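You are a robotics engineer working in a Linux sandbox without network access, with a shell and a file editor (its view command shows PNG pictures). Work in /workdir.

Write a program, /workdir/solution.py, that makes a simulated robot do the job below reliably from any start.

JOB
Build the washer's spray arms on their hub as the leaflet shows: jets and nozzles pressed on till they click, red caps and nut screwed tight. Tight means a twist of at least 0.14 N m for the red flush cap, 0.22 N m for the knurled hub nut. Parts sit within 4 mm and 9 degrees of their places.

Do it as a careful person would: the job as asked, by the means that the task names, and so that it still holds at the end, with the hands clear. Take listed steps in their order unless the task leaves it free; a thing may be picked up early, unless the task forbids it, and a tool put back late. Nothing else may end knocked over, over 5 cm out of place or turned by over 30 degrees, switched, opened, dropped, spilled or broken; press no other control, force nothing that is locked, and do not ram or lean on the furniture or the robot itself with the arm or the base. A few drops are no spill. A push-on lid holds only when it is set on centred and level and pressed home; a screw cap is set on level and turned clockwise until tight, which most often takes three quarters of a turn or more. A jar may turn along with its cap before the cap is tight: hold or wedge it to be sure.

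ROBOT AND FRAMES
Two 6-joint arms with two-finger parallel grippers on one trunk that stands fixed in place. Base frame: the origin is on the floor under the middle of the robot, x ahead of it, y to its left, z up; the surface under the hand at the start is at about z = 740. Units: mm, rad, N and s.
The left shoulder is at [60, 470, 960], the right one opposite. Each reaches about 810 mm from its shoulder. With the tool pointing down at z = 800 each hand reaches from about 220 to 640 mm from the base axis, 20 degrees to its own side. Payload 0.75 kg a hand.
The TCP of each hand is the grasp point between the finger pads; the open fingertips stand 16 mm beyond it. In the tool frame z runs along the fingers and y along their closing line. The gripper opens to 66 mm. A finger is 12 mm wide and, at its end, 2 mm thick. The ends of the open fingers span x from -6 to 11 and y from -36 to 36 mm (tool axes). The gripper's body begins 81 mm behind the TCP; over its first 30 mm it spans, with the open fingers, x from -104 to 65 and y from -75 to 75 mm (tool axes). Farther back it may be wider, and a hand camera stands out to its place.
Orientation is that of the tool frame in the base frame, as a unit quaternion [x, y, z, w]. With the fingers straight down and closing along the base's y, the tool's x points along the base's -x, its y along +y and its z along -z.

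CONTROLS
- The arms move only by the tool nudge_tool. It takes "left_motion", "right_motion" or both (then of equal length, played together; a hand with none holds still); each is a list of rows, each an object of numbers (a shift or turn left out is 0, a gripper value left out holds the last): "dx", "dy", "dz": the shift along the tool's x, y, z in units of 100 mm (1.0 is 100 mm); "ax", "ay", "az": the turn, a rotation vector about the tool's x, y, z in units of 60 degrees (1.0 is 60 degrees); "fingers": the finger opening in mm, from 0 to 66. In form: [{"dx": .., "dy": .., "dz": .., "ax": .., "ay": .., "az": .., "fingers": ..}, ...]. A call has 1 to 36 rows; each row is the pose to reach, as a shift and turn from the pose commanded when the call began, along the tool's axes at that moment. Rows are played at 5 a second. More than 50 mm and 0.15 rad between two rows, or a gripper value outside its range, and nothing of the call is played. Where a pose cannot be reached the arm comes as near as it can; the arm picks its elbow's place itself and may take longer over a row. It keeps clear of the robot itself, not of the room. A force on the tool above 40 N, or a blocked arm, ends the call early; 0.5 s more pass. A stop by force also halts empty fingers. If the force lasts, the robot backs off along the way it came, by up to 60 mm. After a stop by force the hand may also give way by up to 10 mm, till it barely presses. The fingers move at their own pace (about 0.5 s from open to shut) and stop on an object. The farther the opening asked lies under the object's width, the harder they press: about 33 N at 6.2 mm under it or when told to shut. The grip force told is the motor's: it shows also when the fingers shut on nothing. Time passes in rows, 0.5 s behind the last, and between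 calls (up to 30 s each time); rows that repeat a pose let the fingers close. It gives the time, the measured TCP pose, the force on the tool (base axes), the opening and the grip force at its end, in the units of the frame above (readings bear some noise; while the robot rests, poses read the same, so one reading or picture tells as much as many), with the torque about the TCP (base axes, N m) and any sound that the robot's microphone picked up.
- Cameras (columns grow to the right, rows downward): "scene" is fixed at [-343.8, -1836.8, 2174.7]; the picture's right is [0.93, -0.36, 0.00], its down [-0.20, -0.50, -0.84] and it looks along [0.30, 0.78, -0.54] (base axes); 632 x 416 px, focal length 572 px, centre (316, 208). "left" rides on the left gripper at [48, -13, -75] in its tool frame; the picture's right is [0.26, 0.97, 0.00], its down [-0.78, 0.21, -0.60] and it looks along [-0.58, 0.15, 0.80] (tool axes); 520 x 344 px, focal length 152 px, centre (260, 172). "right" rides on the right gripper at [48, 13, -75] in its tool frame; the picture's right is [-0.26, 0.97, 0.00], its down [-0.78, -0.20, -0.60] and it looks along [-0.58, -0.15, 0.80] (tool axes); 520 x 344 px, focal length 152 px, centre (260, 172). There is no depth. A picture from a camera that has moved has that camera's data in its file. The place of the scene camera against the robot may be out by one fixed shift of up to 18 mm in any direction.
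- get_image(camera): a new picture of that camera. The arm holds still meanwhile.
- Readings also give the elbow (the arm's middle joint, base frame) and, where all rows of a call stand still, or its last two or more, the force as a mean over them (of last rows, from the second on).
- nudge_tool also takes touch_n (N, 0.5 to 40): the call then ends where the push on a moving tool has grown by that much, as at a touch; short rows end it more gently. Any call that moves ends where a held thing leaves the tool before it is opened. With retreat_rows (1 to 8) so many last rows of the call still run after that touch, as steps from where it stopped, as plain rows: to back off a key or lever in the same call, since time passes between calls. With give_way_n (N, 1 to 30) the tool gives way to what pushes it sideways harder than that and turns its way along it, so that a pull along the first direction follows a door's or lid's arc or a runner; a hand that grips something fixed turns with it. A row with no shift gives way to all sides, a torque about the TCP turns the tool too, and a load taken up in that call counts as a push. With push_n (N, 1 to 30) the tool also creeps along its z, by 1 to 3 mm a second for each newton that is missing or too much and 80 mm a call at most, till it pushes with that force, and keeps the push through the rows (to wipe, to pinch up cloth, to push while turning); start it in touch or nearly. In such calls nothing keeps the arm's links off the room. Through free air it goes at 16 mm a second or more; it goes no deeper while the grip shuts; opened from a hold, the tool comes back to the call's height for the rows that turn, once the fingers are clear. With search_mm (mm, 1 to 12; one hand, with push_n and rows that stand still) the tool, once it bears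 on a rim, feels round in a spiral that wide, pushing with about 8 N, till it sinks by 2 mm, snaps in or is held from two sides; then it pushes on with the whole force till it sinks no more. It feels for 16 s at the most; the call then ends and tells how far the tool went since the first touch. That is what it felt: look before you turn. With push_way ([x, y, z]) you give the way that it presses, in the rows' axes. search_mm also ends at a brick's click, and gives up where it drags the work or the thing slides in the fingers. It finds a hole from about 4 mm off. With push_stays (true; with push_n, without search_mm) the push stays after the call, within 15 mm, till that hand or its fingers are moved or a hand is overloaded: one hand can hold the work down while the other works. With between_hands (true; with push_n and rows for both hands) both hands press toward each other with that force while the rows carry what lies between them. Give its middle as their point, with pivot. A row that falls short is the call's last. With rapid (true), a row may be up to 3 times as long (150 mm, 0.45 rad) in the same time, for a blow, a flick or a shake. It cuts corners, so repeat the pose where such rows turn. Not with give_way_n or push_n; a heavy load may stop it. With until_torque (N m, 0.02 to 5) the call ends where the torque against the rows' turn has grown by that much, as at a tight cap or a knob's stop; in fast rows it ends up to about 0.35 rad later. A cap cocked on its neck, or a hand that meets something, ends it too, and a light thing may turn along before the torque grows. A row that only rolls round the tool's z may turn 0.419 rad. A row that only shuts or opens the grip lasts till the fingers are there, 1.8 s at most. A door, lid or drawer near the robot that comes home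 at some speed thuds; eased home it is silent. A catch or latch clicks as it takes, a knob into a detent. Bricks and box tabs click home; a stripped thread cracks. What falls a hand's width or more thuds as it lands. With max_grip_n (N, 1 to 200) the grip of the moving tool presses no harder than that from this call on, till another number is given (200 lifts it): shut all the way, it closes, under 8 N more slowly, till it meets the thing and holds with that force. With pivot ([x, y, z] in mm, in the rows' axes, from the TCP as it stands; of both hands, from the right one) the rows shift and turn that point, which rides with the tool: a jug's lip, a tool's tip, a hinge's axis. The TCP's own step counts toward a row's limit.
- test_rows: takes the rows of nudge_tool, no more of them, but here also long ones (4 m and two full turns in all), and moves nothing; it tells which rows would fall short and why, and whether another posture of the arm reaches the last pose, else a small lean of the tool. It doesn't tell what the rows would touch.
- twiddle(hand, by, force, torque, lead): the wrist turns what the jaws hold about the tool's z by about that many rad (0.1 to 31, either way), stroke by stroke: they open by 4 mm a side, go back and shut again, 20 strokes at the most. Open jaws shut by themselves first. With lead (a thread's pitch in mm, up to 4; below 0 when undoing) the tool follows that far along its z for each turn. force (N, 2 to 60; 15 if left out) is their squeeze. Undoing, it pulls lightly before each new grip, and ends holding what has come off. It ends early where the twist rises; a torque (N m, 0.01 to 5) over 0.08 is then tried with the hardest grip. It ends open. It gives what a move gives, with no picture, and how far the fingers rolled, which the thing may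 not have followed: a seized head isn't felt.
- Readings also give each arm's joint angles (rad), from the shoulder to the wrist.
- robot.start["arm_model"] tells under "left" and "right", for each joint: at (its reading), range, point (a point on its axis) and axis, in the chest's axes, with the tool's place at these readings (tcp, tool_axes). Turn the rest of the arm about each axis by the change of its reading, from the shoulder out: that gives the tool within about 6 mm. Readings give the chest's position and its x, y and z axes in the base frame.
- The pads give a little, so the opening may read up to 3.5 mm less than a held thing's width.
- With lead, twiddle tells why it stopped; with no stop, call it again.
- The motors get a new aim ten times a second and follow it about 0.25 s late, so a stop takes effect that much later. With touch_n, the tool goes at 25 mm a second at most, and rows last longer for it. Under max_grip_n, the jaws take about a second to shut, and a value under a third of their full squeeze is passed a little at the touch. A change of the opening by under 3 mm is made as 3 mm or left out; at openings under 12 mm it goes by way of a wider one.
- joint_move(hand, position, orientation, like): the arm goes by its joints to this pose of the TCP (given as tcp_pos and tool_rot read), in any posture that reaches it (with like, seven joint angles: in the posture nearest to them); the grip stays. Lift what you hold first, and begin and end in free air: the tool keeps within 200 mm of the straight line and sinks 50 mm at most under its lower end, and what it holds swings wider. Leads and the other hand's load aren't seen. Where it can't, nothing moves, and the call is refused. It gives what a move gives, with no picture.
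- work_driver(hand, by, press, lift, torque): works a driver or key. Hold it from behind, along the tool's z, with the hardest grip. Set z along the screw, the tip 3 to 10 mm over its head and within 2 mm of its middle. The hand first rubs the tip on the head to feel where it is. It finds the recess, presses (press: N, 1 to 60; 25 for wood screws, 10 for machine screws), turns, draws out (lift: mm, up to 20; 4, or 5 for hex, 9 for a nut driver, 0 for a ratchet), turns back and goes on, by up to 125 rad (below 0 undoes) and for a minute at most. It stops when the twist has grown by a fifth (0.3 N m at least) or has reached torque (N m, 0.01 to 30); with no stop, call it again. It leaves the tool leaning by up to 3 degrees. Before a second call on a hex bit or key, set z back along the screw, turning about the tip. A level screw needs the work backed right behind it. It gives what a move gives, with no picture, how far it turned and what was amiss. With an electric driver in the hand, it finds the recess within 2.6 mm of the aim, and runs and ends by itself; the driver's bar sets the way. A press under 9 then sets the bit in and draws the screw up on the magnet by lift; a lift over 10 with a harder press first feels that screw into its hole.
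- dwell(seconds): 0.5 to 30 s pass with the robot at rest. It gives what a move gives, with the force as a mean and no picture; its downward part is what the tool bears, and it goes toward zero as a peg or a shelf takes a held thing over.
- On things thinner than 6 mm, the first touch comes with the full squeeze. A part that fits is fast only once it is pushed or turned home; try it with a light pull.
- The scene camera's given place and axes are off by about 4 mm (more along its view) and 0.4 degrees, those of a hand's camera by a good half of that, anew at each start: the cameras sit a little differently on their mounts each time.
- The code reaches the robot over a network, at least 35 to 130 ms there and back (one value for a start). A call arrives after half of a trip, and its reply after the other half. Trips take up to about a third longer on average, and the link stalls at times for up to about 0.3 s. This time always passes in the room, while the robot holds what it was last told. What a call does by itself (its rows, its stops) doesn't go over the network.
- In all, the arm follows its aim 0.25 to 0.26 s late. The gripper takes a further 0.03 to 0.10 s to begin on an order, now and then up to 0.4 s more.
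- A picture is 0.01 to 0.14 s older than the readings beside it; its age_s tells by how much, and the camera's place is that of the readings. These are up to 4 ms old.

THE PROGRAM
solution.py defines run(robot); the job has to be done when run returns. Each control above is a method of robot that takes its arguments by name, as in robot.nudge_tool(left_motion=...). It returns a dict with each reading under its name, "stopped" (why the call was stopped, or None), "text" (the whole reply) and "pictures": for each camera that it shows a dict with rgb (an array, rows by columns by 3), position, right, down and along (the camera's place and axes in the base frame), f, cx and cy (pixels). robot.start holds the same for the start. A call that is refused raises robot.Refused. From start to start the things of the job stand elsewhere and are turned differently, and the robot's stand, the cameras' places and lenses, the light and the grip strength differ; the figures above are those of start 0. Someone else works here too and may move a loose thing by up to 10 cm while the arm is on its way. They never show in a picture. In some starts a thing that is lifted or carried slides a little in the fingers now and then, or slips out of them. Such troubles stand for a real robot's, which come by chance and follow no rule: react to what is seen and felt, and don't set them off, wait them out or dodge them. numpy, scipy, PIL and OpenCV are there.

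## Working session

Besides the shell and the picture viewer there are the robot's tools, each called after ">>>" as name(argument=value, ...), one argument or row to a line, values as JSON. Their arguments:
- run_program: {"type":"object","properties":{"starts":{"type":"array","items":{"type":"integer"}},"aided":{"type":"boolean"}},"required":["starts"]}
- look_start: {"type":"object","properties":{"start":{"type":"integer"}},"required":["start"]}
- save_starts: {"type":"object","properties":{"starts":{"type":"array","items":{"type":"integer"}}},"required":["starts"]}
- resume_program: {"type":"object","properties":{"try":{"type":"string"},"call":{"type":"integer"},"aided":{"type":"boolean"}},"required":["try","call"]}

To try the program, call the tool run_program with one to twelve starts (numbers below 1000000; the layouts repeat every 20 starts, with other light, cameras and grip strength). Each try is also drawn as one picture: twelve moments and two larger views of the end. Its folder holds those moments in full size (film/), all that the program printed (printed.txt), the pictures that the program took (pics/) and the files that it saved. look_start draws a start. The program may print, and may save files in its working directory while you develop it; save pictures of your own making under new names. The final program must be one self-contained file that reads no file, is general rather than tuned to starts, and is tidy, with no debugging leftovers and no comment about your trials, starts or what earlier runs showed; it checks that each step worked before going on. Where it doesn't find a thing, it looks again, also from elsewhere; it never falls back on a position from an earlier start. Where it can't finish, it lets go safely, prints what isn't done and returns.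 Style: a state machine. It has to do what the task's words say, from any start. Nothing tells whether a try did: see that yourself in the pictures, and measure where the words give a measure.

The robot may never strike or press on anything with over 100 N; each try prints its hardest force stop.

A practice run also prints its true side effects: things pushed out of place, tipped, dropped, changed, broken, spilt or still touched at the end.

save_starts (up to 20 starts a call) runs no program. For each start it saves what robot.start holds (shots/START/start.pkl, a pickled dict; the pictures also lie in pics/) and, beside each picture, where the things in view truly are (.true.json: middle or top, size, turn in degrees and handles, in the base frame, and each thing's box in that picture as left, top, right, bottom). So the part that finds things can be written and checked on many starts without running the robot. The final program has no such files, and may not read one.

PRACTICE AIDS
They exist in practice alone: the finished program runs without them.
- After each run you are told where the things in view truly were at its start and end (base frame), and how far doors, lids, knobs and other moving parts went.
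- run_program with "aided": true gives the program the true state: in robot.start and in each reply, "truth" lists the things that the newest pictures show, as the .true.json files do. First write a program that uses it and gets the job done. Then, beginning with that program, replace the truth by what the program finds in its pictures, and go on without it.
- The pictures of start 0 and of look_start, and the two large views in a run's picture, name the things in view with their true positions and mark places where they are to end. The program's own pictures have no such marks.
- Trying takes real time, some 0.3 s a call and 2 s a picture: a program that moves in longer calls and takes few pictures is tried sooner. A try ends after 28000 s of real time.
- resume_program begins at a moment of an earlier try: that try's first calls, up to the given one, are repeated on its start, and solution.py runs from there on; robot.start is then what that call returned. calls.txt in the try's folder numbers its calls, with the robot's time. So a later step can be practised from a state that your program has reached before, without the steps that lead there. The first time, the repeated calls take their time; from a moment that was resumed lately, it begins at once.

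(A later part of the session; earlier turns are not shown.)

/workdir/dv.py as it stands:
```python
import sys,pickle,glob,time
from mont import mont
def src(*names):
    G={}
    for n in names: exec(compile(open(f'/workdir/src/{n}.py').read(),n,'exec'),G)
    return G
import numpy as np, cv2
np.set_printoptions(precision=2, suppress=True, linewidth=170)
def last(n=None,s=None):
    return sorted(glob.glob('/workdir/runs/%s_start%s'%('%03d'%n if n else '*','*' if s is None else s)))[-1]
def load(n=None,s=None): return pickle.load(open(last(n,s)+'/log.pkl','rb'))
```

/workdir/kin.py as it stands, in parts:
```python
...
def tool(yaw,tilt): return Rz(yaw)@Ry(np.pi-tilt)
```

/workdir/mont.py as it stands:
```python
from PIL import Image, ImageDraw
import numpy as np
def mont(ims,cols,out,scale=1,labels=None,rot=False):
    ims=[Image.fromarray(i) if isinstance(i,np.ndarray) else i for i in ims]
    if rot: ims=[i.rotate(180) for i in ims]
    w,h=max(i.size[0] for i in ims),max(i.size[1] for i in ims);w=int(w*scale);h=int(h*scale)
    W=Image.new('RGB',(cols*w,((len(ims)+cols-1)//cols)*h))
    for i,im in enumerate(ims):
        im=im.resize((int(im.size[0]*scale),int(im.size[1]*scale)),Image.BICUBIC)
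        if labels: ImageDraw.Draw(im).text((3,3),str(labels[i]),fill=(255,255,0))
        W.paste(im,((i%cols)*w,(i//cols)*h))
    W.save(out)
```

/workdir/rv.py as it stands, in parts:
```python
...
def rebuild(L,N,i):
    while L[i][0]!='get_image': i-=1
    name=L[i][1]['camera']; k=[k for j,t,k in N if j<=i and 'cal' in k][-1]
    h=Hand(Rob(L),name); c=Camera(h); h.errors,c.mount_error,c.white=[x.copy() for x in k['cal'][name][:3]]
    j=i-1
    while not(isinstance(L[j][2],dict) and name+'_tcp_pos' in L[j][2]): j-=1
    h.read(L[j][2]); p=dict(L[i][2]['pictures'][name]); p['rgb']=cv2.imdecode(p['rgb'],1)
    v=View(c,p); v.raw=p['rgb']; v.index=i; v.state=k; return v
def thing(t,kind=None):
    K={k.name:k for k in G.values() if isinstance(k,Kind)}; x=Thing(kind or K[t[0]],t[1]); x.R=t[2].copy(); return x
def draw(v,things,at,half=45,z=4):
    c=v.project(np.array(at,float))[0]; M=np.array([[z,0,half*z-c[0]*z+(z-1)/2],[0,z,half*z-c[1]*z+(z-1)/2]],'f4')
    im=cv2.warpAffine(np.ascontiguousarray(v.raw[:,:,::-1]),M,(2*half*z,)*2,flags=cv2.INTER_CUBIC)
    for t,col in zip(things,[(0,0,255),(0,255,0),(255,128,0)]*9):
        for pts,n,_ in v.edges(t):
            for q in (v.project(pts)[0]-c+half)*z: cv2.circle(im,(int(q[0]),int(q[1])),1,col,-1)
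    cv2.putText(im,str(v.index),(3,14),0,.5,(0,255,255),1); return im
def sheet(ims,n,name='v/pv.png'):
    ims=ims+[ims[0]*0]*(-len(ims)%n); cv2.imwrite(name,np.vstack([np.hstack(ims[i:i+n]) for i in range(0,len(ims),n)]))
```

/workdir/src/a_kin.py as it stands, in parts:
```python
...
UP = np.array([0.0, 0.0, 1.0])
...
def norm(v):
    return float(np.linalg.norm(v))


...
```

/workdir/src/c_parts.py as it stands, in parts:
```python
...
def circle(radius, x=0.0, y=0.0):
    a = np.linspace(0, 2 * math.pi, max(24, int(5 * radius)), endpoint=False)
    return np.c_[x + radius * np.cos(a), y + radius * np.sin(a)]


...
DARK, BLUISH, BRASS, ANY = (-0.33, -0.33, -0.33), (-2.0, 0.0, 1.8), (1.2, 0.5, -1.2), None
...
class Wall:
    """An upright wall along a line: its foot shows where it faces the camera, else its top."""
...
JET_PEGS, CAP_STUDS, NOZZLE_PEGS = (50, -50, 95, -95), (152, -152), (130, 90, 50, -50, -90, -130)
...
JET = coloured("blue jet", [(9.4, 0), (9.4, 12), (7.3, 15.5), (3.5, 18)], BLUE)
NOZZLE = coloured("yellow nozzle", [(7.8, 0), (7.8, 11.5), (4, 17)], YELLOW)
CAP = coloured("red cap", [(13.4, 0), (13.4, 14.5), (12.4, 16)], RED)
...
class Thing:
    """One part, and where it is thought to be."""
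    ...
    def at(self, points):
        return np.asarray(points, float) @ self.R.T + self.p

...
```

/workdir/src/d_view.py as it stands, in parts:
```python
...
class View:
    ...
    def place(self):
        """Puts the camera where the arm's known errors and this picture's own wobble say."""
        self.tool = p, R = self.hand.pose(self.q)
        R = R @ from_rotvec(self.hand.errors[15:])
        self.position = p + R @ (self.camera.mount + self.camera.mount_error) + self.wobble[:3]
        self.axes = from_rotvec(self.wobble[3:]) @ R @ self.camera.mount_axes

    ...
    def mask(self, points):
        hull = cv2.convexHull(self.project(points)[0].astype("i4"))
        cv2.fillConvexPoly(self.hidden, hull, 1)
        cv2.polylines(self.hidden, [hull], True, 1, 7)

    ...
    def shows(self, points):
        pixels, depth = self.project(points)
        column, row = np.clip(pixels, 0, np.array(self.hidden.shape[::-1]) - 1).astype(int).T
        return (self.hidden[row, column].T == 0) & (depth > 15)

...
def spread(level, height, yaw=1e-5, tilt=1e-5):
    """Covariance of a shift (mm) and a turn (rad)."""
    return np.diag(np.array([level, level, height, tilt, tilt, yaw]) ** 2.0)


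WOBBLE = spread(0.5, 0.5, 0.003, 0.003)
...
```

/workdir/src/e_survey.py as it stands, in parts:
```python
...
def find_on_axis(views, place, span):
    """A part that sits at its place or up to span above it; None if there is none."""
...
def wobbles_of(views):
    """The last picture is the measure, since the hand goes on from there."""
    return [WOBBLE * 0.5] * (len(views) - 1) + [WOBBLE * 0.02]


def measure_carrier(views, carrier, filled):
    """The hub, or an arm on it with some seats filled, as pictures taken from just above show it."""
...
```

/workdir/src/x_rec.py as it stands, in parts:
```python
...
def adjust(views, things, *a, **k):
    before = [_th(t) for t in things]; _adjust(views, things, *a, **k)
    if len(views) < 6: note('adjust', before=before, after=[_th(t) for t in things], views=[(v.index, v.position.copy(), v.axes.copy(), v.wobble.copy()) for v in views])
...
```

View /workdir/start0/pics/000_left.png

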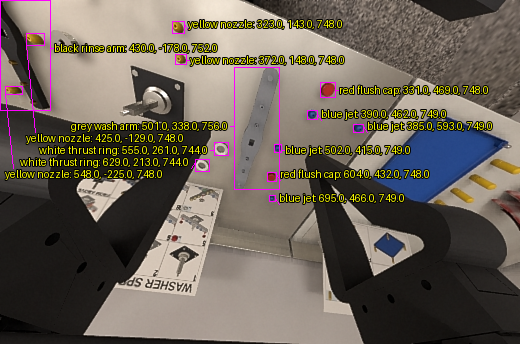

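```bash
cd /workdir && python3 tr.py 38 20 625 668 -d | cut -c1-190 | head -90; python3 - <<'EOF'
from rv import *
L,N=load(38,20)
ims=[]
for i in range(625,670):
    if L[i][0]=='get_image':
        v=rebuild(L,N,i); t=[t for t in L[i][2]['truth'] if 'spacer' in t['name']]
        print(i,t and (t[0]['centre'],t[0]['tilt']))
        if t: ims.append(draw(v,[],t[0]['centre'],half=55,z=3))
sheet(ims,4)
EOF
```

```text
   625 drive r at [464.7 -55.7 800.3] miss [-1.3 0.3 -2.8] [-0.3 0.1 0.7] F [6 5 -0] T [0.00 0.09 0.39] op 26.6  
   626 drive r at [464.7 -55.2 800.2] miss [-1.2 0.6 -3.0] [-0.1 0.3 0.4] F [6 5 -0] T [0.00 0.16 0.21] op 26.6  
   627 drive r at [464.0 -54.5 800.1] miss [-2.1 1.3 -3.0] [-0.1 -0.1 0.7] F [6 6 -2] T [-0.06 0.16 0.39] op 26.8  
   628 drive r at [464.3 -54.5 799.9] miss [0.2 -0.0 -0.2] [0.0 -0.1 -0.0] F [-2 -1 1] T [0.09 -0.13 -0.03] op 26.8  
   629 drive r at [472.3 -54.1 799.5] miss [-1.5 -1.8 -3.5] [-0.5 0.1 0.4] F [-8 -8 2] T [0.07 -0.01 0.13] op 26.8  
   630 drive r at [472.8 -54.2 799.5] miss [0.4 -0.1 0.0] [-0.0 -0.2 0.1] F [2 1 2] T [0.00 0.21 0.13] op 26.8  
   632 drive r at [470.1 -55.9 821.4] miss [-1.9 -1.7 -6.1] [-0.4 0.5 -0.1] F [-0 0 -3] T [0.08 -0.05 0.03] op 42.8  
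632 1030s >check  r seat 7
633 1030s >fetch  r seat 8 green spacer [440.9 -243.8 740.0] cost 3.6 right tilt 44 pick 46 place [473.4 99.7 803.0] 54
   634 drive r at [436.1 -248.3 846.4] miss [-1.2 -0.8 -0.1] [0.2 0.2 -0.3] F [4 2 -3] T [-0.07 0.01 -0.05] op 49.9  
   636 drive r at [435.5 -249.5 802.3] miss [-0.6 -1.2 -2.3] [-0.6 0.1 0.5] F [-1 0 2] T [-0.03 -0.03 0.05] op 49.9  
   638 drive r at [438.5 -248.4 768.3] miss [1.8 -1.1 -0.5] [0.0 -0.2 -0.7] F [-3 -2 3] T [-0.10 0.06 -0.03] op 49.9  
   639 drive r at [437.1 -245.3 765.3] miss [0.4 2.1 1.6] [0.5 -0.1 0.1] F [-2 -3 4] T [-0.10 0.11 -0.04] op 49.9  
   640 drive r at [437.9 -248.1 764.6] miss [1.2 -0.8 0.9] [-0.0 -0.0 -0.4] F [-4 -3 3] T [0.01 0.02 -0.03] op 49.9  
   642 drive r at [439.5 -247.6 764.7] miss [1.1 -0.6 0.3] [-0.1 -0.2 -0.2] F [0 0 0] T [-0.05 0.11 -0.02] op 32.6  
   643 drive r at [440.1 -244.4 752.1] miss [-1.1 0.1 -1.1] [-0.2 -0.2 0.5] F [2 2 -5] T [0.05 -0.08 0.05] op 32.6  
643 1045s >line_up  r seat 8
   644 drive r at [472.5 99.7 913.2] miss [-1.0 0.0 2.2] [-0.0 -0.3 0.0] F [-7 -10 -1] T [0.12 -0.06 -0.05] op 32.6  
   646 drive r at [476.0 101.6 885.2] miss [-0.4 2.0 1.7] [-0.0 -0.0 0.0] F [0 1 3] T [-0.15 0.06 -0.12] op 32.6  
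   648 drive r at [476.4 99.7 860.8] miss [0.8 -0.1 1.4] [0.5 -0.1 -0.1] F [1 1 2] T [-0.11 0.10 0.04] op 32.6  
648 1056s >slide_on  r seat 8
   649 drive r at [478.1 100.2 849.7] miss [2.3 0.3 5.3] [0.5 -0.4 -0.2] F [-2 -2 6] T [-0.14 0.16 0.08] op 32.6  
   650 drive r at [476.5 101.7 848.6] miss [-1.0 1.9 4.3] [0.3 -0.1 -0.1] F [-3 -4 5] T [-0.20 0.14 0.01] op 32.6  
   651 drive r at [478.4 102.8 845.1] miss [1.7 0.7 10.4] [1.0 -0.4 -0.1] F [-6 -8 8] T [-0.16 0.18 0.07] op 32.2  
   652 drive r at [478.3 103.8 843.4] miss [1.6 1.6 12.2] [1.1 -0.5 -0.0] F [-7 -8 9] T [-0.16 0.18 0.03] op 32.2  
   653 drive r at [478.6 104.0 842.6] miss [1.8 1.8 13.1] [1.2 -0.6 -0.0] F [-6 -7 9] T [-0.11 0.14 0.02] op 32.2  
   654 drive r at [478.5 104.0 842.5] miss [-0.1 0.0 -0.1] [-0.0 -0.0 -0.1] F [-4 -3 2] T [0.07 -0.02 -0.09] op 32.2  
   656 drive r at [477.2 104.5 876.7] miss [-1.1 0.5 -3.9] [-0.1 0.4 0.0] F [0 1 -3] T [0.09 -0.05 -0.02] op 50.2  
656 1068s >check  r seat 8
657 1068s !check Setback('it is not seen sitting home')
657 1068s >recover  r seat 8
   658 drive r at [474.4 100.6 903.1] miss [0.3 0.5 1.1] [0.3 -0.1 -0.0] F [2 4 1] T [-0.10 0.07 -0.02] op 50.2  
   660 drive r at [475.4 101.9 918.3] miss [1.0 1.3 0.1] [0.1 0.0 -0.0] F [4 5 -2] T [-0.05 0.09 -0.05] op 50.2  
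660 1072s >search  r seat 8
   661 drive r at [298.5 -520.3 1002.5] miss [-1.5 -0.3 2.5] [-0.3 -0.2 0.3] F [5 0 1] T [0.01 -0.10 -0.02] op 50.2  
   662 drive l at [461.0 119.7 912.0] miss [-0.3 0.5 -2.0] [0.1 0.1 -0.0] F [-5 5 -0] T [0.08 0.05 0.03] op 66.1  
   664 drive l at [450.6 101.5 914.6] miss [-0.1 -1.4 0.6] [-0.2 -0.0 0.1] F [-5 8 -0] T [-0.04 0.03 -0.05] op 66.1  
   666 drive l at [483.0 122.6 911.8] miss [2.3 1.1 -2.2] [0.1 0.3 0.4] F [7 -5 -1] T [0.06 0.01 0.02] op 66.1  
   668 drive l at [437.3 131.1 947.6] miss [1.2 0.2 -0.2] [-0.1 -0.2 0.3] F [1 -1 -3] T [0.03 0.09 -0.03] op 66.1  
633 ([437.0, -243.0, 753.0], 0)
635 ([437.0, -243.0, 753.0], 0)
637 ([437.0, -243.0, 753.0], 0)
645 ([469.0, 101.0, 927.0], 0)
647 ([472.0, 102.0, 898.0], 1)
657 ([473.0, 103.0, 857.0], 22)
663 ([473.0, 103.0, 857.0], 22)
665 ([473.0, 103.0, 857.0], 22)
667 ([473.0, 103.0, 857.0], 22)
669 ([473.0, 103.0, 857.0], 22)
```

View /workdir/v/pv.png

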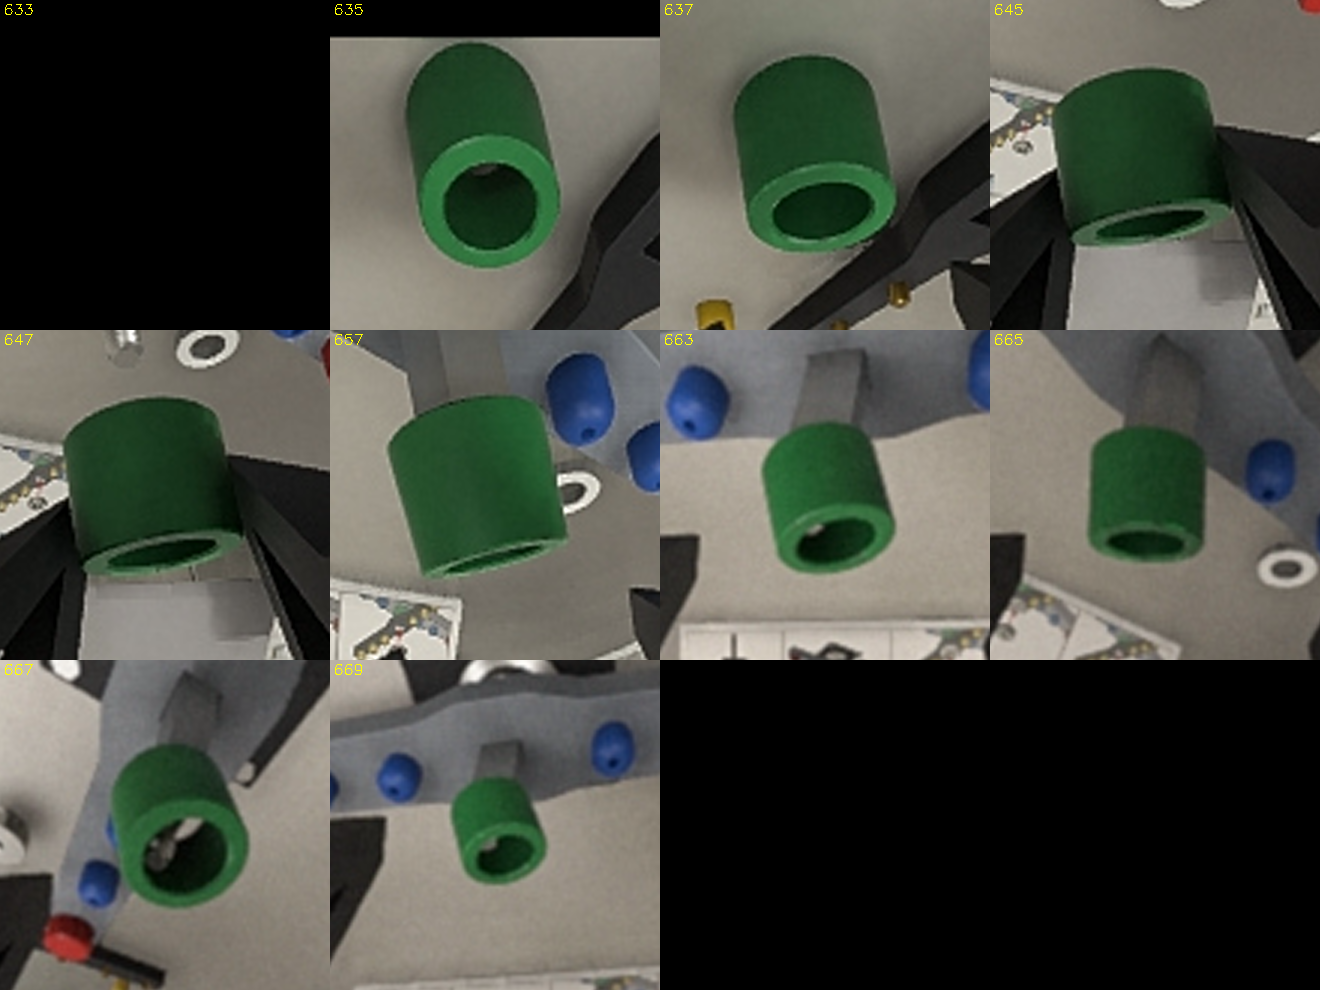

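```bash
cd /workdir && cat > so.py <<'EOF'
# slide_on landings: so.py run start...
from dv import *
rows=[]
for s in sys.argv[2:]:
    L,N=load(int(sys.argv[1]),int(s)); cur=None
    for i,tag,k in N:
        if tag=='>slide_on':
            cur=[]; hold=k['hold']; place=k['place'][1]; name=k['part'][0]; top=869 if 'nut' in name else 855
            head='%-10s %s:%d %s t%.0f d(%.1f,%.1f)|'%(name[-10:],s,i,k['hand'][0],np.degrees(hold[2]),*(place-k['hub'][1])[:2])
        elif tag=='drive' and cur is not None:
            p,R=k['pose']; at=p+R@hold[0]; cur.append((at[2]-top,k['force'][2],at[2]-place[2]))
        elif cur is not None and tag in('>install','!slide_on'):
            rows.append(head+' '.join('%.1f/%.0f'%c[:2] for c in cur[:5])+' .. end %.1f'%cur[-1][2]+' FAIL'*(tag[0]=='!')); cur=None
print('\n'.join(sorted(rows)))
EOF
(python3 so.py 38 20 21 22 23 24 25 26 27 28 29 30 31; python3 so.py 33 3 4 7 8 11 12 13 14 16 17 18 19 | grep -v nut) | sort > /tmp/so.txt; wc -l /tmp/so.txt; cut -c1-120 /tmp/so.txt
```

```text
128 /tmp/so.txt
een spacer 11:669 r t24 d(0.1,-0.7)|-12.2/2 -26.1/3 -39.7/3 -52.2/4 .. end -0.5
een spacer 12:731 r t35 d(-0.6,-0.3)|-8.7/3 -21.5/3 -33.6/3 -46.0/3 -52.2/2 .. end -0.3
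een spacer 13:699 r t0 d(-0.3,-0.2)|-10.5/2 -24.0/2 -37.2/2 -50.2/2 .. end 1.6
een spacer 14:669 l t24 d(-0.3,0.5)|-9.5/2 -23.0/3 -37.0/2 -50.2/2 .. end 1.4
een spacer 16:693 r t24 d(-0.7,-0.4)|-6.3/5 -20.2/2 -31.0/2 -43.0/3 -52.6/3 .. end -1.0
een spacer 17:605 l t12 d(-0.4,1.4)|-11.2/2 -25.6/2 -41.0/2 -52.3/6 .. end -0.5
een spacer 18:649 l t24 d(-0.5,0.7)|-12.4/3 -27.9/2 -41.5/3 -52.2/4 .. end -0.3
een spacer 19:589 l t24 d(0.3,0.7)|-6.6/7 -20.7/3 -34.1/3 -48.6/2 -52.6/6 .. end -0.9
een spacer 20:648 r t44 d(2.2,0.0)|-5.3/6 -6.4/5 -9.9/8 -11.6/9 -12.4/9 .. end 39.3
een spacer 21:588 l t12 d(-0.2,1.1)|-9.2/3 -22.5/2 -36.0/2 -48.9/2 -52.4/1 .. end -0.6
een spacer 22:708 r t35 d(0.4,0.1)|-10.6/2 -24.6/3 -38.2/3 -52.5/3 .. end -0.5
een spacer 23:665 r t24 d(-0.5,-0.8)|-6.1/8 -7.2/10 .. end 44.6
een spacer 24:677 r t24 d(-0.0,-0.6)|-10.9/2 -24.4/2 -37.9/1 -51.7/3 .. end 0.1
een spacer 25:642 r t24 d(-0.3,-0.2)|-10.3/2 -23.9/3 -36.3/3 -49.3/3 -51.9/2 .. end -0.3
een spacer 26:766 r t24 d(-0.3,-1.1)|-6.2/5 -3.3/11 -12.0/4 -25.2/3 -35.7/4 .. end 1.0
een spacer 27:639 l t24 d(-0.2,0.7)|-10.5/2 -25.2/2 -38.8/3 -51.7/3 .. end 0.3
een spacer 28:778 l t50 d(-0.2,0.2)|-4.7/6 -5.1/8 -5.9/5 -5.8/5 -10.1/2 .. end 1.5
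een spacer 29:705 r t24 d(-0.4,-0.3)|-7.1/5 -20.3/5 -33.7/3 -47.4/6 -50.8/6 .. end 0.8
een spacer 30:724 r t0 d(-0.4,-0.6)|-6.8/11 -20.7/4 -30.2/9 -42.5/7 -50.9/7 .. end 1.1
een spacer 31:715 r t24 d(-0.3,-0.2)|-10.5/2 -24.8/2 -39.1/2 -52.4/3 .. end -0.6
een spacer 3:663 r t24 d(-0.2,-0.3)|-7.9/3 -20.2/3 -31.6/2 -43.4/2 -52.1/3 .. end -0.5
een spacer 4:656 r t24 d(-0.1,-0.6)|-7.2/7 -16.4/7 -19.1/15 -20.2/15 .. end 31.5
een spacer 7:601 l t24 d(-0.5,0.4)|-9.5/3 -22.7/2 -35.8/3 -47.6/3 -51.3/2 .. end 0.6
een spacer 8:712 r t12 d(-0.8,-0.6)|-6.6/6 -20.8/2 -29.1/8 -42.0/2 -51.9/6 .. end -0.2
hub nut    21:898 l t12 d(-0.5,0.9)|-5.0/2 -7.8/1 .. end 7.0
hub nut    22:961 r t12 d(-0.3,-0.6)|-4.3/4 -9.3/0 .. end 5.4
hub nut    23:899 r t35 d(1.0,-0.2)|-1.9/8 -2.1/7 -5.0/9 -5.5/10 .. end 9.2
hub nut    24:915 l t24 d(-0.0,0.1)|-0.2/8 -0.4/7 -6.6/3 .. end 8.5
hub nut    25:907 r t24 d(-0.1,-0.3)|-7.7/2 .. end 7.0
hub nut    26:1068 r t24 d(-0.0,-0.4)|-5.7/11 .. end 9.1
hub nut    27:945 r t44 d(1.4,-0.3)|-3.0/7 -1.9/4 -1.9/4 -1.7/3 -6.2/2 .. end 8.6
hub nut    28:1056 r t12 d(-0.6,-0.7)|-7.7/2 .. end 7.0
hub nut    29:956 r t24 d(0.4,0.5)|-3.3/7 -2.4/3 -2.5/7 -2.5/4 -2.5/7 .. end 9.5
hub nut    30:951 r t12 d(-0.5,-0.5)|-7.6/3 .. end 7.4
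hub nut    31:966 r t24 d(0.1,-0.3)|-8.4/3 .. end 6.6
rinse arm  11:692 r t44 d(0.3,-0.0)|-10.5/3 -25.1/2 .. end 0.8
rinse arm  12:793 r t12 d(0.4,0.0)|-3.4/6 -2.0/12 -4.7/4 -4.1/10 -5.7/2 .. end 0.7
rinse arm  13:757 r t0 d(-0.2,-0.0)|-10.4/2 -25.1/0 .. end 0.8
rinse arm  14:692 r t44 d(-0.1,-0.0)|-10.9/2 -25.6/2 .. end 0.4
rinse arm  16:721 r t35 d(-0.3,2.3)|-1.8/8 -1.7/6 -3.1/9 -1.9/5 -4.5/5 .. end 1.6
rinse arm  17:668 l t12 d(-1.0,0.4)|-4.1/10 -1.6/12 -1.5/12 -10.2/1 -21.5/2 .. end 0.9
rinse arm  18:695 l t24 d(-0.1,-0.1)|-4.4/2 -2.0/8 -4.2/3 -5.4/2 -5.0/2 .. end 23.5 FAIL
rinse arm  18:723 l t24 d(-0.1,-0.1)|-11.6/1 -25.3/2 .. end 0.8
rinse arm  19:649 l t0 d(-0.4,0.3)|-12.1/2 -22.9/10 -22.9/11 .. end 3.1
rinse arm  21:664 l t12 d(-1.2,0.2)|-10.5/2 -25.4/2 .. end 0.3
rinse arm  22:748 r t12 d(-0.1,-0.8)|-12.2/1 -25.1/5 .. end 0.5
rinse arm  23:687 r t35 d(0.4,-1.5)|-11.0/2 -25.3/1 .. end 0.8
rinse arm  24:699 r t35 d(0.3,-0.1)|-5.3/6 -2.7/10 -2.6/8 -2.3/8 -11.4/1 .. end 0.8
rinse arm  25:698 r t12 d(-0.4,-0.7)|-10.0/2 -24.1/2 .. end 1.4
rinse arm  26:810 r t35 d(0.3,-0.3)|-12.7/2 -26.4/3 .. end -0.4
rinse arm  27:719 l t0 d(-0.4,-0.4)|-8.9/1 -21.1/2 -25.6/4 .. end 0.3
rinse arm  28:808 r t24 d(-0.4,0.1)|-3.5/11 -1.7/12 -1.6/10 -3.7/11 -4.1/10 .. end 1.1
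rinse arm  29:731 r t35 d(-0.6,-0.6)|-9.3/2 -20.2/1 -23.8/1 -24.1/2 .. end 2.1
rinse arm  30:747 r t0 d(-1.1,-0.1)|-10.9/2 -24.3/1 .. end 1.6
rinse arm  31:739 r t44 d(0.1,1.1)|-6.3/4 -20.0/2 -22.5/4 -23.5/3 .. end 2.4
rinse arm  3:686 r t35 d(0.0,-1.2)|-12.0/2 -26.1/2 .. end 0.1
rinse arm  4:678 r t35 d(0.7,-0.4)|-5.2/8 -2.9/12 -2.6/7 -2.8/11 -11.2/2 .. end 1.0
rinse arm  7:663 l t0 d(0.0,-0.1)|-11.7/1 -25.9/4 .. end 0.1
rinse arm  8:738 r t12 d(-0.2,0.3)|-4.2/9 -1.6/12 -1.8/12 -3.7/11 -8.5/2 .. end 1.0
wash arm   11:142 l t24 d(-0.4,0.0)|-2.7/12 -1.1/10 -1.1/11 -1.0/11 -1.0/11 .. end 1.4
wash arm   12:200 r t12 d(2.4,1.4)|-4.6/9 -2.9/12 -3.0/8 -2.8/7 -2.8/11 .. end -0.3
wash arm   13:192 r t0 d(1.4,-0.1)|-10.2/3 -23.4/1 -36.5/1 -48.4/0 -62.1/1 .. end 1.6
wash arm   14:161 l t24 d(-0.2,-0.3)|-4.7/9 -2.2/8 -10.0/1 -23.6/1 -36.9/1 .. end 0.3
wash arm   16:148 l t24 d(-0.5,0.1)|-10.1/1 -23.4/1 -37.3/1 -51.4/0 -65.6/0 .. end 0.8
wash arm   17:135 l t12 d(-0.0,1.5)|-7.4/1 -20.7/2 -31.8/2 -42.9/2 -54.5/0 .. end 0.3
wash arm   18:117 l t24 d(-0.0,-0.2)|-14.6/-1 -27.6/1 -38.7/1 -52.7/1 -66.0/1 .. end 1.0
wash arm   19:114 l t0 d(-0.3,0.4)|-12.8/0 -27.5/1 -42.1/1 -56.3/2 -71.3/0 .. end -1.1
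wash arm   20:155 l t0 d(-0.4,0.2)|-11.6/1 -27.4/0 -42.1/0 -55.9/1 -69.5/0 .. end -0.6
wash arm   21:131 l t12 d(0.4,0.6)|-11.4/1 -26.7/1 -40.7/1 -55.3/2 -68.3/1 .. end -0.4
wash arm   22:191 l t35 d(0.0,-0.2)|-4.8/4 -3.7/9 -4.2/6 -2.0/7 -4.0/3 .. end 1.8
wash arm   23:134 l t24 d(-0.1,-0.3)|-3.3/9 -2.1/8 -1.9/6 -4.7/5 -8.6/1 .. end 1.0
wash arm   24:154 l t24 d(-0.4,-0.9)|-2.7/12 -0.9/10 -0.8/11 -1.0/11 -3.0/12 .. end 1.8
wash arm   25:149 l t35 d(-0.4,-0.3)|-13.6/1 -29.7/1 -45.4/1 -60.5/2 -70.2/6 .. end 5.6
wash arm   26:190 r t35 d(-0.4,-0.5)|-3.8/6 -2.0/10 -2.9/6 -1.8/7 -9.9/1 .. end 0.4
wash arm   27:150 l t12 d(-0.5,0.6)|-11.0/1 -24.4/0 -39.2/1 -53.1/1 -66.6/2 .. end -0.4
wash arm   28:265 l t35 d(-0.2,-0.0)|-9.9/1 -22.0/2 -34.2/2 -48.5/0 -62.2/1 .. end 0.2
wash arm   29:153 l t24 d(2.2,0.6)|-10.9/2 -24.2/2 -34.8/3 -46.4/1 -57.3/1 .. end 1.0
wash arm   30:178 r t0 d(0.6,-0.2)|-11.5/1 -25.0/0 -39.2/2 -52.3/0 -66.2/2 .. end -0.1
wash arm   31:158 l t24 d(-0.1,0.4)|-3.2/9 -1.3/7 -1.4/10 -7.5/1 -18.6/2 .. end 1.3
wash arm   3:154 l t24 d(0.3,-0.1)|-4.2/10 -1.9/11 -2.0/7 -2.0/8 -11.6/0 .. end 0.8
wash arm   4:157 l t24 d(-0.3,-0.5)|-3.8/11 -1.7/10 -1.9/10 -1.7/7 -4.5/9 .. end 0.8
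wash arm   7:136 l t0 d(0.4,-0.2)|-8.9/1 -21.4/-1 -33.5/1 -46.3/0 -59.7/1 .. end -0.4
wash arm   8:181 l t35 d(-0.2,0.4)|-4.4/6 -4.0/5 -1.7/5 -6.7/1 -17.0/1 .. end 2.0
white ring 11:94 l t24 d(-0.3,0.3)|-7.2/3 -19.5/3 -32.3/1 -42.8/2 -54.8/2 .. end 1.6
white ring 12:89 r t24 d(-0.5,-0.4)|-11.0/3 -25.5/2 -39.5/2 -53.5/2 -67.9/2 .. end -1.0
white ring 12:992 r t12 d(-0.3,0.1)|-9.9/2 .. end 0.1
white ring 13:88 r t24 d(-0.4,-0.2)|-9.1/4 -21.9/2 -34.6/4 -47.8/3 -60.6/2 .. end -0.5
white ring 13:937 r t0 d(0.0,0.1)|-6.5/2 -9.9/2 .. end -0.0
white ring 14:872 l t24 d(0.5,0.1)|-10.6/2 .. end -0.9
white ring 14:92 r t24 d(-0.3,-0.5)|-8.9/3 -22.4/2 -36.2/3 -50.4/2 -63.8/2 .. end -0.6
white ring 16:89 l t24 d(-0.2,0.6)|-10.7/2 -24.7/2 -38.1/2 -51.6/2 -65.5/2 .. end -0.4
white ring 16:921 l t35 d(1.8,0.2)|-3.6/3 -4.6/4 -4.9/2 -6.7/2 -7.0/4 .. end 2.6
white ring 17:90 r t35 d(-0.1,-0.6)|-10.3/2 -24.0/3 -37.3/3 -50.6/2 -65.4/3 .. end 0.2
white ring 17:927 l t12 d(-1.4,0.6)|-9.6/5 .. end 0.3
white ring 18:93 l t24 d(-0.3,0.5)|-9.0/3 -23.2/2 -36.3/4 -49.0/3 -63.4/3 .. end -1.1
white ring 18:955 l t35 d(1.1,-0.1)|-6.0/3 -7.1/3 .. end 2.7
white ring 19:829 r t35 d(1.9,0.2)|-5.8/5 -6.8/3 .. end 2.9
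white ring 19:89 l t24 d(0.1,0.5)|-11.0/3 -24.5/3 -38.1/3 -52.1/3 -65.7/2 .. end -1.1
white ring 20:91 l t24 d(-0.2,0.3)|-10.2/2 -24.1/2 -37.2/2 -51.0/2 -64.7/1 .. end -0.7
white ring 21:875 r t44 d(0.0,0.0)|-9.0/3 .. end 1.0
white ring 21:90 l t24 d(-0.2,0.6)|-11.2/2 -25.4/3 -39.0/2 -52.6/2 -65.9/2 .. end 1.6
white ring 22:92 l t35 d(-0.4,0.2)|-7.9/3 -21.9/2 -35.9/3 -50.2/3 -64.4/2 .. end -0.7
white ring 22:935 l t44 d(0.0,-0.5)|-5.3/6 -3.7/8 -6.4/4 -6.7/5 .. end 3.3
white ring 23:881 r t50 d(-0.4,-0.0)|-9.3/3 .. end 0.8
white ring 23:91 l t24 d(-0.4,0.4)|-13.1/2 -26.1/1 -37.5/3 -50.7/3 -62.8/2 .. end -1.0
white ring 24:896 l t24 d(0.4,-0.3)|-6.3/5 -7.5/4 .. end 2.2
white ring 24:93 l t24 d(-0.9,0.6)|-8.9/3 -23.0/1 -37.3/2 -51.0/3 -64.5/2 .. end -0.8
white ring 25:885 l t44 d(0.0,0.0)|-6.5/3 -10.2/1 .. end -0.2
white ring 25:89 r t24 d(-0.1,-0.1)|-7.2/6 -12.0/11 -14.6/14 -15.4/15 .. end 69.1
white ring 26:1044 r t24 d(1.8,-0.0)|-9.6/4 .. end 0.2
white ring 26:92 r t24 d(-0.6,-0.8)|-8.9/3 -21.5/1 -33.7/2 -45.4/2 -58.0/3 .. end 1.6
white ring 27:92 l t24 d(-0.1,0.3)|-7.5/4 -20.2/3 -34.1/2 -46.4/2 -59.1/2 .. end -1.3
white ring 27:923 l t12 d(-0.1,-0.1)|-8.4/2 .. end 1.5
white ring 28:1037 r t12 d(-0.9,-0.3)|-10.1/3 .. end -0.0
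white ring 28:170 l t35 d(-0.5,0.4)|-11.0/3 -25.5/2 -39.7/2 -53.4/2 -68.2/2 .. end -1.0
white ring 29:92 l t24 d(-0.5,0.7)|-7.9/3 -21.8/1 -35.8/3 -50.5/2 -65.0/2 .. end -0.7
white ring 29:933 l t24 d(0.4,0.1)|-6.7/3 -10.9/2 .. end -1.2
white ring 30:89 r t24 d(0.1,-0.4)|-7.3/6 -14.5/13 -17.8/17 -19.9/17 -30.7/5 .. end 1.2
white ring 30:933 r t0 d(-1.2,-0.2)|-8.4/2 .. end 1.7
white ring 31:115 r t24 d(-0.3,-0.4)|-9.5/2 -21.8/3 -34.4/2 -46.5/2 -60.1/1 .. end 1.4
white ring 31:947 l t24 d(1.0,0.1)|-8.8/2 .. end 1.1
white ring 3:107 l t35 d(0.1,0.8)|-7.0/5 -18.4/3 -30.3/2 -42.3/2 -55.1/2 .. end 0.0
white ring 4:868 r t35 d(0.4,-0.7)|-8.7/2 .. end 1.2
white ring 4:91 l t24 d(-0.9,0.3)|-8.1/2 -21.4/2 -33.6/3 -46.7/1 -58.4/2 .. end -0.1
white ring 7:854 l t12 d(-0.1,-0.2)|-9.9/2 .. end 0.1
white ring 7:90 l t24 d(-0.1,0.1)|-10.8/2 -25.0/4 -39.5/3 -51.8/2 -65.2/2 .. end 0.1
white ring 8:88 r t24 d(-0.7,-0.6)|-11.0/2 -24.7/3 -38.2/3 -51.8/3 -65.5/2 .. end -0.8
white ring 8:920 r t12 d(-0.4,-0.0)|-9.6/2 .. end 0.0
```

```bash
cd /workdir && cat > /tmp/a1.py <<'EOF'
import sys; sys.path.insert(0,'/workdir')
from rv import *
G2=src('a_kin','b_hand','c_parts','d_view','e_survey','f_plan','g_job')
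class S:
    def __init__(s,k,o,h): s.kind,s.offset,s.height=k,o,h
rows=[]
for run,starts in ((38,range(20,32)),(33,(3,4,7,8,12,13,14,16,17,18,19))):
  for s in starts:
    L,N=load(run,s); hubt=None
    for n,(i,tag,k) in enumerate(N):
        if tag!='>slide_on' or k['seat']<8: continue
        pics=[j for j in range(i,i-14,-1) if L[j][0]=='get_image'][:2][::-1]
        views=[rebuild(L,N,j) for j in pics]; part=thing(k['part'])
        for v in views:
            part.p=v.tool[0]+v.tool[1]@k['hold'][0]; part.R=v.tool[1]@k['hold'][1]; v.mask(part.at(part.kind.hull))
        key={'green spacer':'spacer','white ring':'ring','hub nut':'nut','rinse arm':'rinse'}[part.kind.name]
        T=[t for t in L[pics[1]][2]['truth'] if key in t['name'] and t['centre'][2]>865]
        if not T: continue
        hub=np.round(k['hub'][1][:2]/50-[.4,0])*50+[20,0]
        true=np.array(T[0]['centre'][:2])-hub
        mid=part.at([0,0,part.kind.height/2])[:2]
        e0=mid-k['place'][1][:2]-true
        e2=mid-k['hub'][1][:2]-true
        if k['seat']<10: arm=thing(k['mounted'][1]); filled=[S(JET,x,24) for x in JET_PEGS]+[S(CAP,x,24) for x in CAP_STUDS]
        else: arm=thing(k['mounted'][9]); filled=[S(NOZZLE,x,16) for x in NOZZLE_PEGS]
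        loc=measure_carrier(views,arm,filled); e1=mid-loc.p[:2]-true
        rows.append((key,e0,e1,e2)); print('%-6s %2d t%2.0f'%(key,s,np.degrees(k['hold'][2])),e0.round(1),e1.round(1),'%.2f'%loc.match)
for key in ('spacer','rinse','ring','nut'):
    print(key,[np.sqrt(np.mean([r[j]@r[j] for r in rows if r[0]==key])).round(2) for j in (1,2,3)],[np.max([np.linalg.norm(r[j]) for r in rows if r[0]==key]).round(2) for j in (1,2,3)])
EOF
python3 /tmp/a1.py | sort | cut -c1-200
```

```text
nut     4 t24 [-0.2  0.6] [0.2 0.5] 0.86
nut     4 t24 [-0.5  0.2] [0.5 0.3] 0.86
nut     4 t24 [-0.9 -0.1] [ 0.2 -0.3] 0.86
nut     4 t24 [-1.1  0.3] [-0.3  0.2] 0.87
nut     4 t24 [-1.1 -0.1] [-0.2 -0.2] 0.86
nut     4 t24 [-1.3  0.2] [-0.8  0.3] 0.84
nut     4 t44 [-1.9 -0.6] [-0.9  1.1] 0.76
nut     4 t44 [-3.  -1.4] [-0.3  0.1] 0.72
nut     4 t44 [-3.8 -3.5] [-0.5  0.1] 0.73
nut     7 t44 [-0.5 -1.1] [-0.3  0.6] 0.83
nut     7 t44 [-0.9 -0.4] [0.  0.6] 0.85
nut     7 t44 [-1.2 -1.3] [-0.5  0.3] 0.84
nut     7 t44 [-1.7  1. ] [0.4 1. ] 0.83
nut     7 t44 [-2.   0.5] [-0.5  1.2] 0.84
nut     7 t44 [-2.9 -1. ] [-2.1 -1. ] 0.85
nut     7 t50 [1.8 1.7] [2.9 2.2] 0.76
nut     8 t12 [0.1 0.2] [0.8 0.5] 0.80
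nut     8 t12 [0.4 0.2] [1.1 0.5] 0.79
nut     8 t12 [0.4 0.7] [1.1 1. ] 0.81
nut     8 t12 [0.8 0.7] [1.5 1. ] 0.81
nut    13 t 0 [-0.2 -0.5] [-0.3 -0.2] 0.95
nut    13 t 0 [-0.3 -0.1] [-0.4  0.2] 0.93
nut    13 t 0 [-0.3 -0.4] [-0.3  0.1] 0.92
nut    13 t 0 [-0.5 -0.2] [-0.6  0.1] 0.93
nut    13 t 0 [-0.5 -0.2] [-0.7  0.2] 0.93
nut    13 t 0 [0.2 0.1] [-0.1  0.4] 0.92
nut    13 t12 [0.1 0.2] [0.  0.8] 0.81
nut    13 t12 [0.3 0.8] [0.4 1.4] 0.77
nut    13 t12 [0.4 0.2] [0.4 0.8] 0.81
nut    13 t12 [0.4 0.3] [0.5 0.8] 0.83
nut    13 t12 [0.5 0.6] [0.6 1.1] 0.82
nut    13 t12 [0.7 0.6] [0.7 1.2] 0.78
nut    13 t24 [-0.1  0.5] [0.3 1.3] 0.76
nut    13 t24 [-0.1 -0.2] [0.6 0.7] 0.78
nut    13 t24 [-0.2  0.4] [0.3 1.2] 0.76
nut    14 t24 [-1.3 -0.7] [-0.5  0.1] 0.81
nut    18 t24 [ 0.1 -0.4] [ 0.5 -0.9] 0.75
nut    18 t24 [-0.2  0.4] [ 0.7 -0.4] 0.82
nut    18 t24 [-0.8  0.1] [-0.  -0.4] 0.79
nut    18 t24 [-0.8 -0.3] [-0. -1.] 0.79
nut    18 t24 [-0.9  0.1] [-0.1 -0.3] 0.78
nut    18 t24 [-1.2  0.7] [-0.3 -0.1] 0.78
nut    18 t35 [-1.6 -0.7] [ 0.8 -0.1] 0.74
nut    18 t35 [-4.1  1.9] [-2.5  1.6] 0.75
nut    18 t50 [-0.3  0. ] [ 0.3 -0.1] 0.67
nut    18 t50 [-0.4 -0. ] [ 0.2 -0.2] 0.69
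nut    18 t50 [-0.9 -0.5] [-0.5 -0.6] 0.64
nut    19 t 0 [ 0.7 -0.2] [ 0.8 -0.1] 0.89
nut    19 t 0 [ 0.9 -0.8] [ 1.1 -0.6] 0.91
nut    19 t 0 [-0.3 -0.3] [-0.  -0.2] 0.85
nut    19 t35 [-0.2 -0.2] [ 0.  -0.6] 0.76
nut    19 t35 [-0.5  0.3] [ 0.4 -0.4] 0.77
nut    19 t35 [-1.6  1.7] [-0.9 -0.6] 0.78
nut    19 t35 [-3.8  5.6] [-4.   1.7] 0.74
nut    19 t35 [-4.2  1.8] [-3.4  0.7] 0.77
nut    19 t35 [-5.   2.5] [-3.7  1.4] 0.73
nut    21 t12 [ 0.3 -0.4] [ 0.6 -1. ] 0.78
nut    22 t12 [1.5 0.4] [1.9 0.5] 0.82
nut    25 t24 [0.4 0.5] [0.5 0.3] 0.83
nut    27 t44 [-1.8  0. ] [0.4 0.6] 0.85
nut    28 t12 [0.7 0.1] [0.8 0.2] 0.80
nut    29 t24 [-0.7 -0.4] [0.7 0.7] 0.83
nut    31 t24 [ 0. -0.] [0.5 0.7] 0.85
nut [np.float64(1.9), np.float64(1.39), np.float64(1.51)] [np.float64(6.79), np.float64(4.38), np.float64(5.05)]
ring    4 t35 [ 1.4 -0.2] [ 1.2 -0.1] 0.78
ring    7 t12 [-0.1  0.7] [-0.1  0.8] 0.83
ring    8 t12 [0.9 0.2] [1.5 0.3] 0.85
ring   12 t12 [-0.1  0.5] [-0.4  0.5] 0.85
ring   13 t 0 [-0.3  0.1] [-0.4  0.8] 0.91
ring   14 t24 [ 0.6 -0.7] [ 1.5 -0.4] 0.83
ring   16 t35 [ 0.4 -0.2] [ 1.8 -0.6] 0.82
ring   17 t12 [0.2 0.2] [ 0.5 -0.2] 0.80
ring   18 t35 [ 0.3 -0. ] [-0.2  0. ] 0.75
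ring   19 t35 [-1.2 -0.5] [ 0.2 -0.4] 0.79
ring   21 t44 [ 1.1 -0.2] [ 1.9 -0.2] 0.89
ring   22 t44 [-0.1  1.6] [1.  1.2] 0.88
ring   23 t50 [ 0.8 -0.1] [ 0.1 -0.3] 0.82
ring   24 t24 [-0.4 -0.4] [ 0.9 -0.9] 0.79
ring   25 t44 [ 2.  -0.7] [ 1.5 -0.6] 0.85
ring   26 t24 [-1.6  0.5] [1.2 0.6] 0.73
ring   27 t12 [ 0.8 -0.2] [ 1.5 -0.1] 0.87
ring   28 t12 [-0.3  0.1] [-0.1 -0.2] 0.86
ring   29 t24 [0.1 0.1] [1.5 0.2] 0.78
ring   30 t 0 [-0.6  0.1] [0.2 0.3] 0.82
ring   31 t24 [0.3 0.1] [1.8 0.5] 0.80
ring [np.float64(0.99), np.float64(1.25), np.float64(1.24)] [np.float64(2.16), np.float64(1.91), np.float64(2.18)]
rinse   3 t35 [-1.  1.] [0.3 0.2] 0.77
rinse   4 t35 [-1.9  0.5] [0.7 0.3] 0.79
rinse   7 t 0 [0.7 0.1] [1.  0.1] 0.76
rinse   8 t12 [-0.6  0.2] [-0.2  0.2] 0.81
rinse  12 t12 [-0.8  0.6] [0.4 0.6] 0.78
rinse  13 t 0 [ 0.1 -0. ] [-0.1 -0. ] 0.85
rinse  14 t44 [-0.1 -0.2] [ 0.4 -0.6] 0.77
rinse  16 t35 [-0.7 -2.3] [-0.5 -0.4] 0.81
rinse  17 t12 [-1.4 -0.4] [-0.1 -0.2] 0.79
rinse  18 t24 [-0.2  0.3] [0.5 0.4] 0.78
rinse  18 t24 [-0.6  0.1] [0.  0.3] 0.77
rinse  19 t 0 [0.5 0. ] [ 0.2 -0.1] 0.80
rinse  21 t12 [0.2 0.2] [0.5 0.2] 0.80
rinse  22 t12 [-1.3  0.2] [-0.1  0.3] 0.79
rinse  23 t35 [0.1 1. ] [ 1.2 -1. ] 0.80
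rinse  24 t35 [-0.8 -0.9] [1.3 0.1] 0.77
rinse  25 t12 [-0.2  0.1] [0.2 0.3] 0.81
rinse  26 t35 [0.5 0.7] [1.8 0. ] 0.76
rinse  27 t 0 [0.1 0.3] [0.3 0.5] 0.82
rinse  28 t24 [-1.4 -0.2] [-0.2 -0.1] 0.78
rinse  29 t35 [0.2 0.1] [1.  0.1] 0.82
rinse  30 t 0 [-0.4  0.3] [0.1 0.2] 0.78
rinse  31 t44 [-0.2 -2.2] [ 1.8 -0.5] 0.75
rinse [np.float64(1.13), np.float64(0.85), np.float64(1.07)] [np.float64(2.45), np.float64(1.87), np.float64(2.41)]
spacer  3 t24 [0.3 0. ] [0.4 0.1] 0.86
spacer  4 t24 [0.  1.2] [0.1 1.1] 0.84
spacer  7 t24 [ 1.2 -0.6] [ 1.7 -0.7] 0.73
spacer  8 t12 [-0. -0.] [ 0.  -0.2] 0.91
spacer 12 t35 [-0.2  0.8] [0.1 1.4] 0.71
spacer 13 t 0 [-0.5  0.4] [-0.9  0.4] 0.95
spacer 14 t24 [ 0.2 -0.6] [ 0.1 -1. ] 0.80
spacer 16 t24 [0.9 0.4] [0.8 0.4] 0.72
spacer 17 t12 [ 1.  -0.8] [ 1.4 -0.7] 0.76
spacer 18 t24 [ 1.1 -0.1] [ 1.4 -0.1] 0.74
spacer 19 t24 [ 0.7 -0.8] [ 0.8 -1.1] 0.80
spacer 20 t44 [-2.6 -0.5] [0.6 0. ] 0.82
spacer 21 t12 [ 0.5 -0.6] [ 0.2 -0.9] 0.73
spacer 22 t35 [0.8 0.1] [1.4 0.7] 0.80
spacer 23 t24 [-0.1 -0.1] [-0.1  0.1] 0.85
spacer 24 t24 [1.  1.5] [1.4 1.9] 0.81
spacer 25 t24 [0.1 0.7] [0.1 0.8] 0.81
spacer 26 t24 [0.  0.6] [0.1 0.3] 0.81
spacer 27 t24 [0.7 0.1] [1.1 0. ] 0.78
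spacer 28 t50 [0.1 0.7] [ 0.5 -0.5] 0.77
spacer 29 t24 [0.8 0.1] [0.6 0.3] 0.79
spacer 30 t 0 [-0.6  0.2] [-0.6  0.2] 0.84
spacer 31 t24 [0.9 0.1] [1.5 0.9] 0.88
spacer [np.float64(1.06), np.float64(1.16), np.float64(0.82)] [np.float64(2.68), np.float64(2.36), np.float64(1.37)]
```

```bash
cd /workdir && cat > /tmp/l4.py <<'EOF'
import sys; sys.path.insert(0,'/workdir')
from rv import *
class S:
    def __init__(s,k,o,h): s.kind,s.offset,s.height=k,o,h
rows=[]
for s in range(21,32):
    L,N=load(38,s)
    n=[n for n,x in enumerate(N) if x[1]=='>review'][-1]; i0=N[n][0]; i1=[x[0] for x in N[n:] if x[1]=='<review'][0]; k=N[n][2]
    pics=[j for j in range(i0+1,i1+1) if L[j][0]=='get_image']
    ends=sorted({x[0] for x in N[n:] if x[1]=='<standing' and x[0]<=i1})
    for h in (0,1):
        own=[j for j in pics if j<=ends[h] and (h==0 or j>ends[0])]
        views=[rebuild(L,N,j) for j in own]
        arm=measure_carrier(views,thing(k['mounted'][9]),[S(NOZZLE,x,16) for x in NOZZLE_PEGS])
        for x in NOZZLE_PEGS[3*h:3*h+3]:
            place=Thing(NOZZLE,arm.at([x,0,16]))
            tr=[t for j in own for t in L[j][2]['truth'] if 'nozzle' in t['name'] and np.linalg.norm((np.array(t['centre'])-place.p)[:2])<14]
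            if not tr: continue
            f=find_on_axis(views,place,16); out=[]
            for rr,zz,w in (((),17,1),((1.9,2.0,2.1),16.5,1),((1.9,2.0,2.1),16.5,9),((2.0,),16.5,9),((2.1,2.2,2.3),16.3,9)):
                K=copy.copy(NOZZLE); K.pieces=NOZZLE.pieces+[Wall(circle(r),zz,zz,DARK) for r in rr]
                t=Thing(K,f.p); keep=[v.wobble.copy() for v in views]
                adjust(views,[t],(2,1.5,1.5),[spread(2,1.5,1e-5,.2)],wobbles_of(views) if w==1 else [WOBBLE*4]*len(views))
                for v,x_ in zip(views,keep): v.wobble=x_; v.place()
                out.append(np.degrees(np.arccos(t.R[2,2])))
            rows.append((tr[0]['tilt'],*out,s,x,len(views),sum(v.shows(f.p[None]+UP*17)[0] for v in views),t.match))
rows=np.array(sorted(rows)); print(rows[-16:]); print(rows[rows[:,3]-rows[:,0]>2.5])
for j in range(1,6): e=rows[:,j]-rows[:,0]; print(j,e.mean(),e.std(),e.max(),e.min())
EOF
python3 /tmp/l4.py
```

```text
[[   2.      1.88    2.89    2.73    2.69    1.88   29.    -90.      3.      3.      0.98]
 [   2.      2.21    2.21    2.29    2.15    3.27   23.   -130.      3.      3.      0.98]
 [   2.      2.36    1.55    1.52    1.73    0.64   26.     50.      3.      3.      0.97]
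 [   2.      2.43    3.69    4.06    3.96    2.21   26.    130.      3.      2.      0.91]
 [   2.      3.09    2.41    2.18    2.44    1.37   22.   -130.      3.      3.      0.98]
 [   2.      3.53    2.8     2.84    2.87    3.34   28.   -130.      3.      3.      0.98]
 [   2.      3.71    2.84    3.03    3.14    3.96   24.    -90.      3.      3.      0.98]
 [   2.      3.84    2.52    2.53    2.92    2.09   31.    130.      3.      3.      0.94]
 [   2.      5.48    4.06    4.47    4.71    2.69   23.    130.      3.      3.      0.98]
 [   2.      5.51    1.7     1.66    1.57    3.16   31.     50.      3.      3.      1.  ]
 [   3.      1.98    3.91    3.66    3.6     2.53   31.    -50.      3.      3.      1.  ]
 [   3.      2.32    2.35    2.34    2.49    1.9    30.    -90.      3.      3.      0.99]
 [   3.      3.89    3.32    3.57    3.5     2.45   30.    130.      3.      3.      0.94]
 [   5.      5.67    4.23    4.49    4.5     3.45   26.    -90.      3.      3.      0.99]
 [   7.      7.09    6.89    6.51    6.86    6.45   29.     90.      3.      3.      0.99]
 [   8.      9.02    7.79    7.89    7.96    8.8    31.   -130.      3.      3.      0.99]]
[[  1.     2.77   3.58   3.68   3.42   2.4   29.   130.     3.     3.     0.99]]
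1 0.9667044197783902 1.2446893041065776 6.085586760275224 -1.5161217588969862
2 0.5058318841586953 0.8360494283299995 2.580486618628026 -0.8803418307818756
3 0.5046133782405501 0.8186728082511591 2.6789841231093736 -0.6601989765234166
4 0.5161952255488699 0.8328844999746144 2.833391714614772 -0.7534385636413369
5 0.6296448008031922 0.9773802159990821 3.092563262966864 -1.5452758341230486
```

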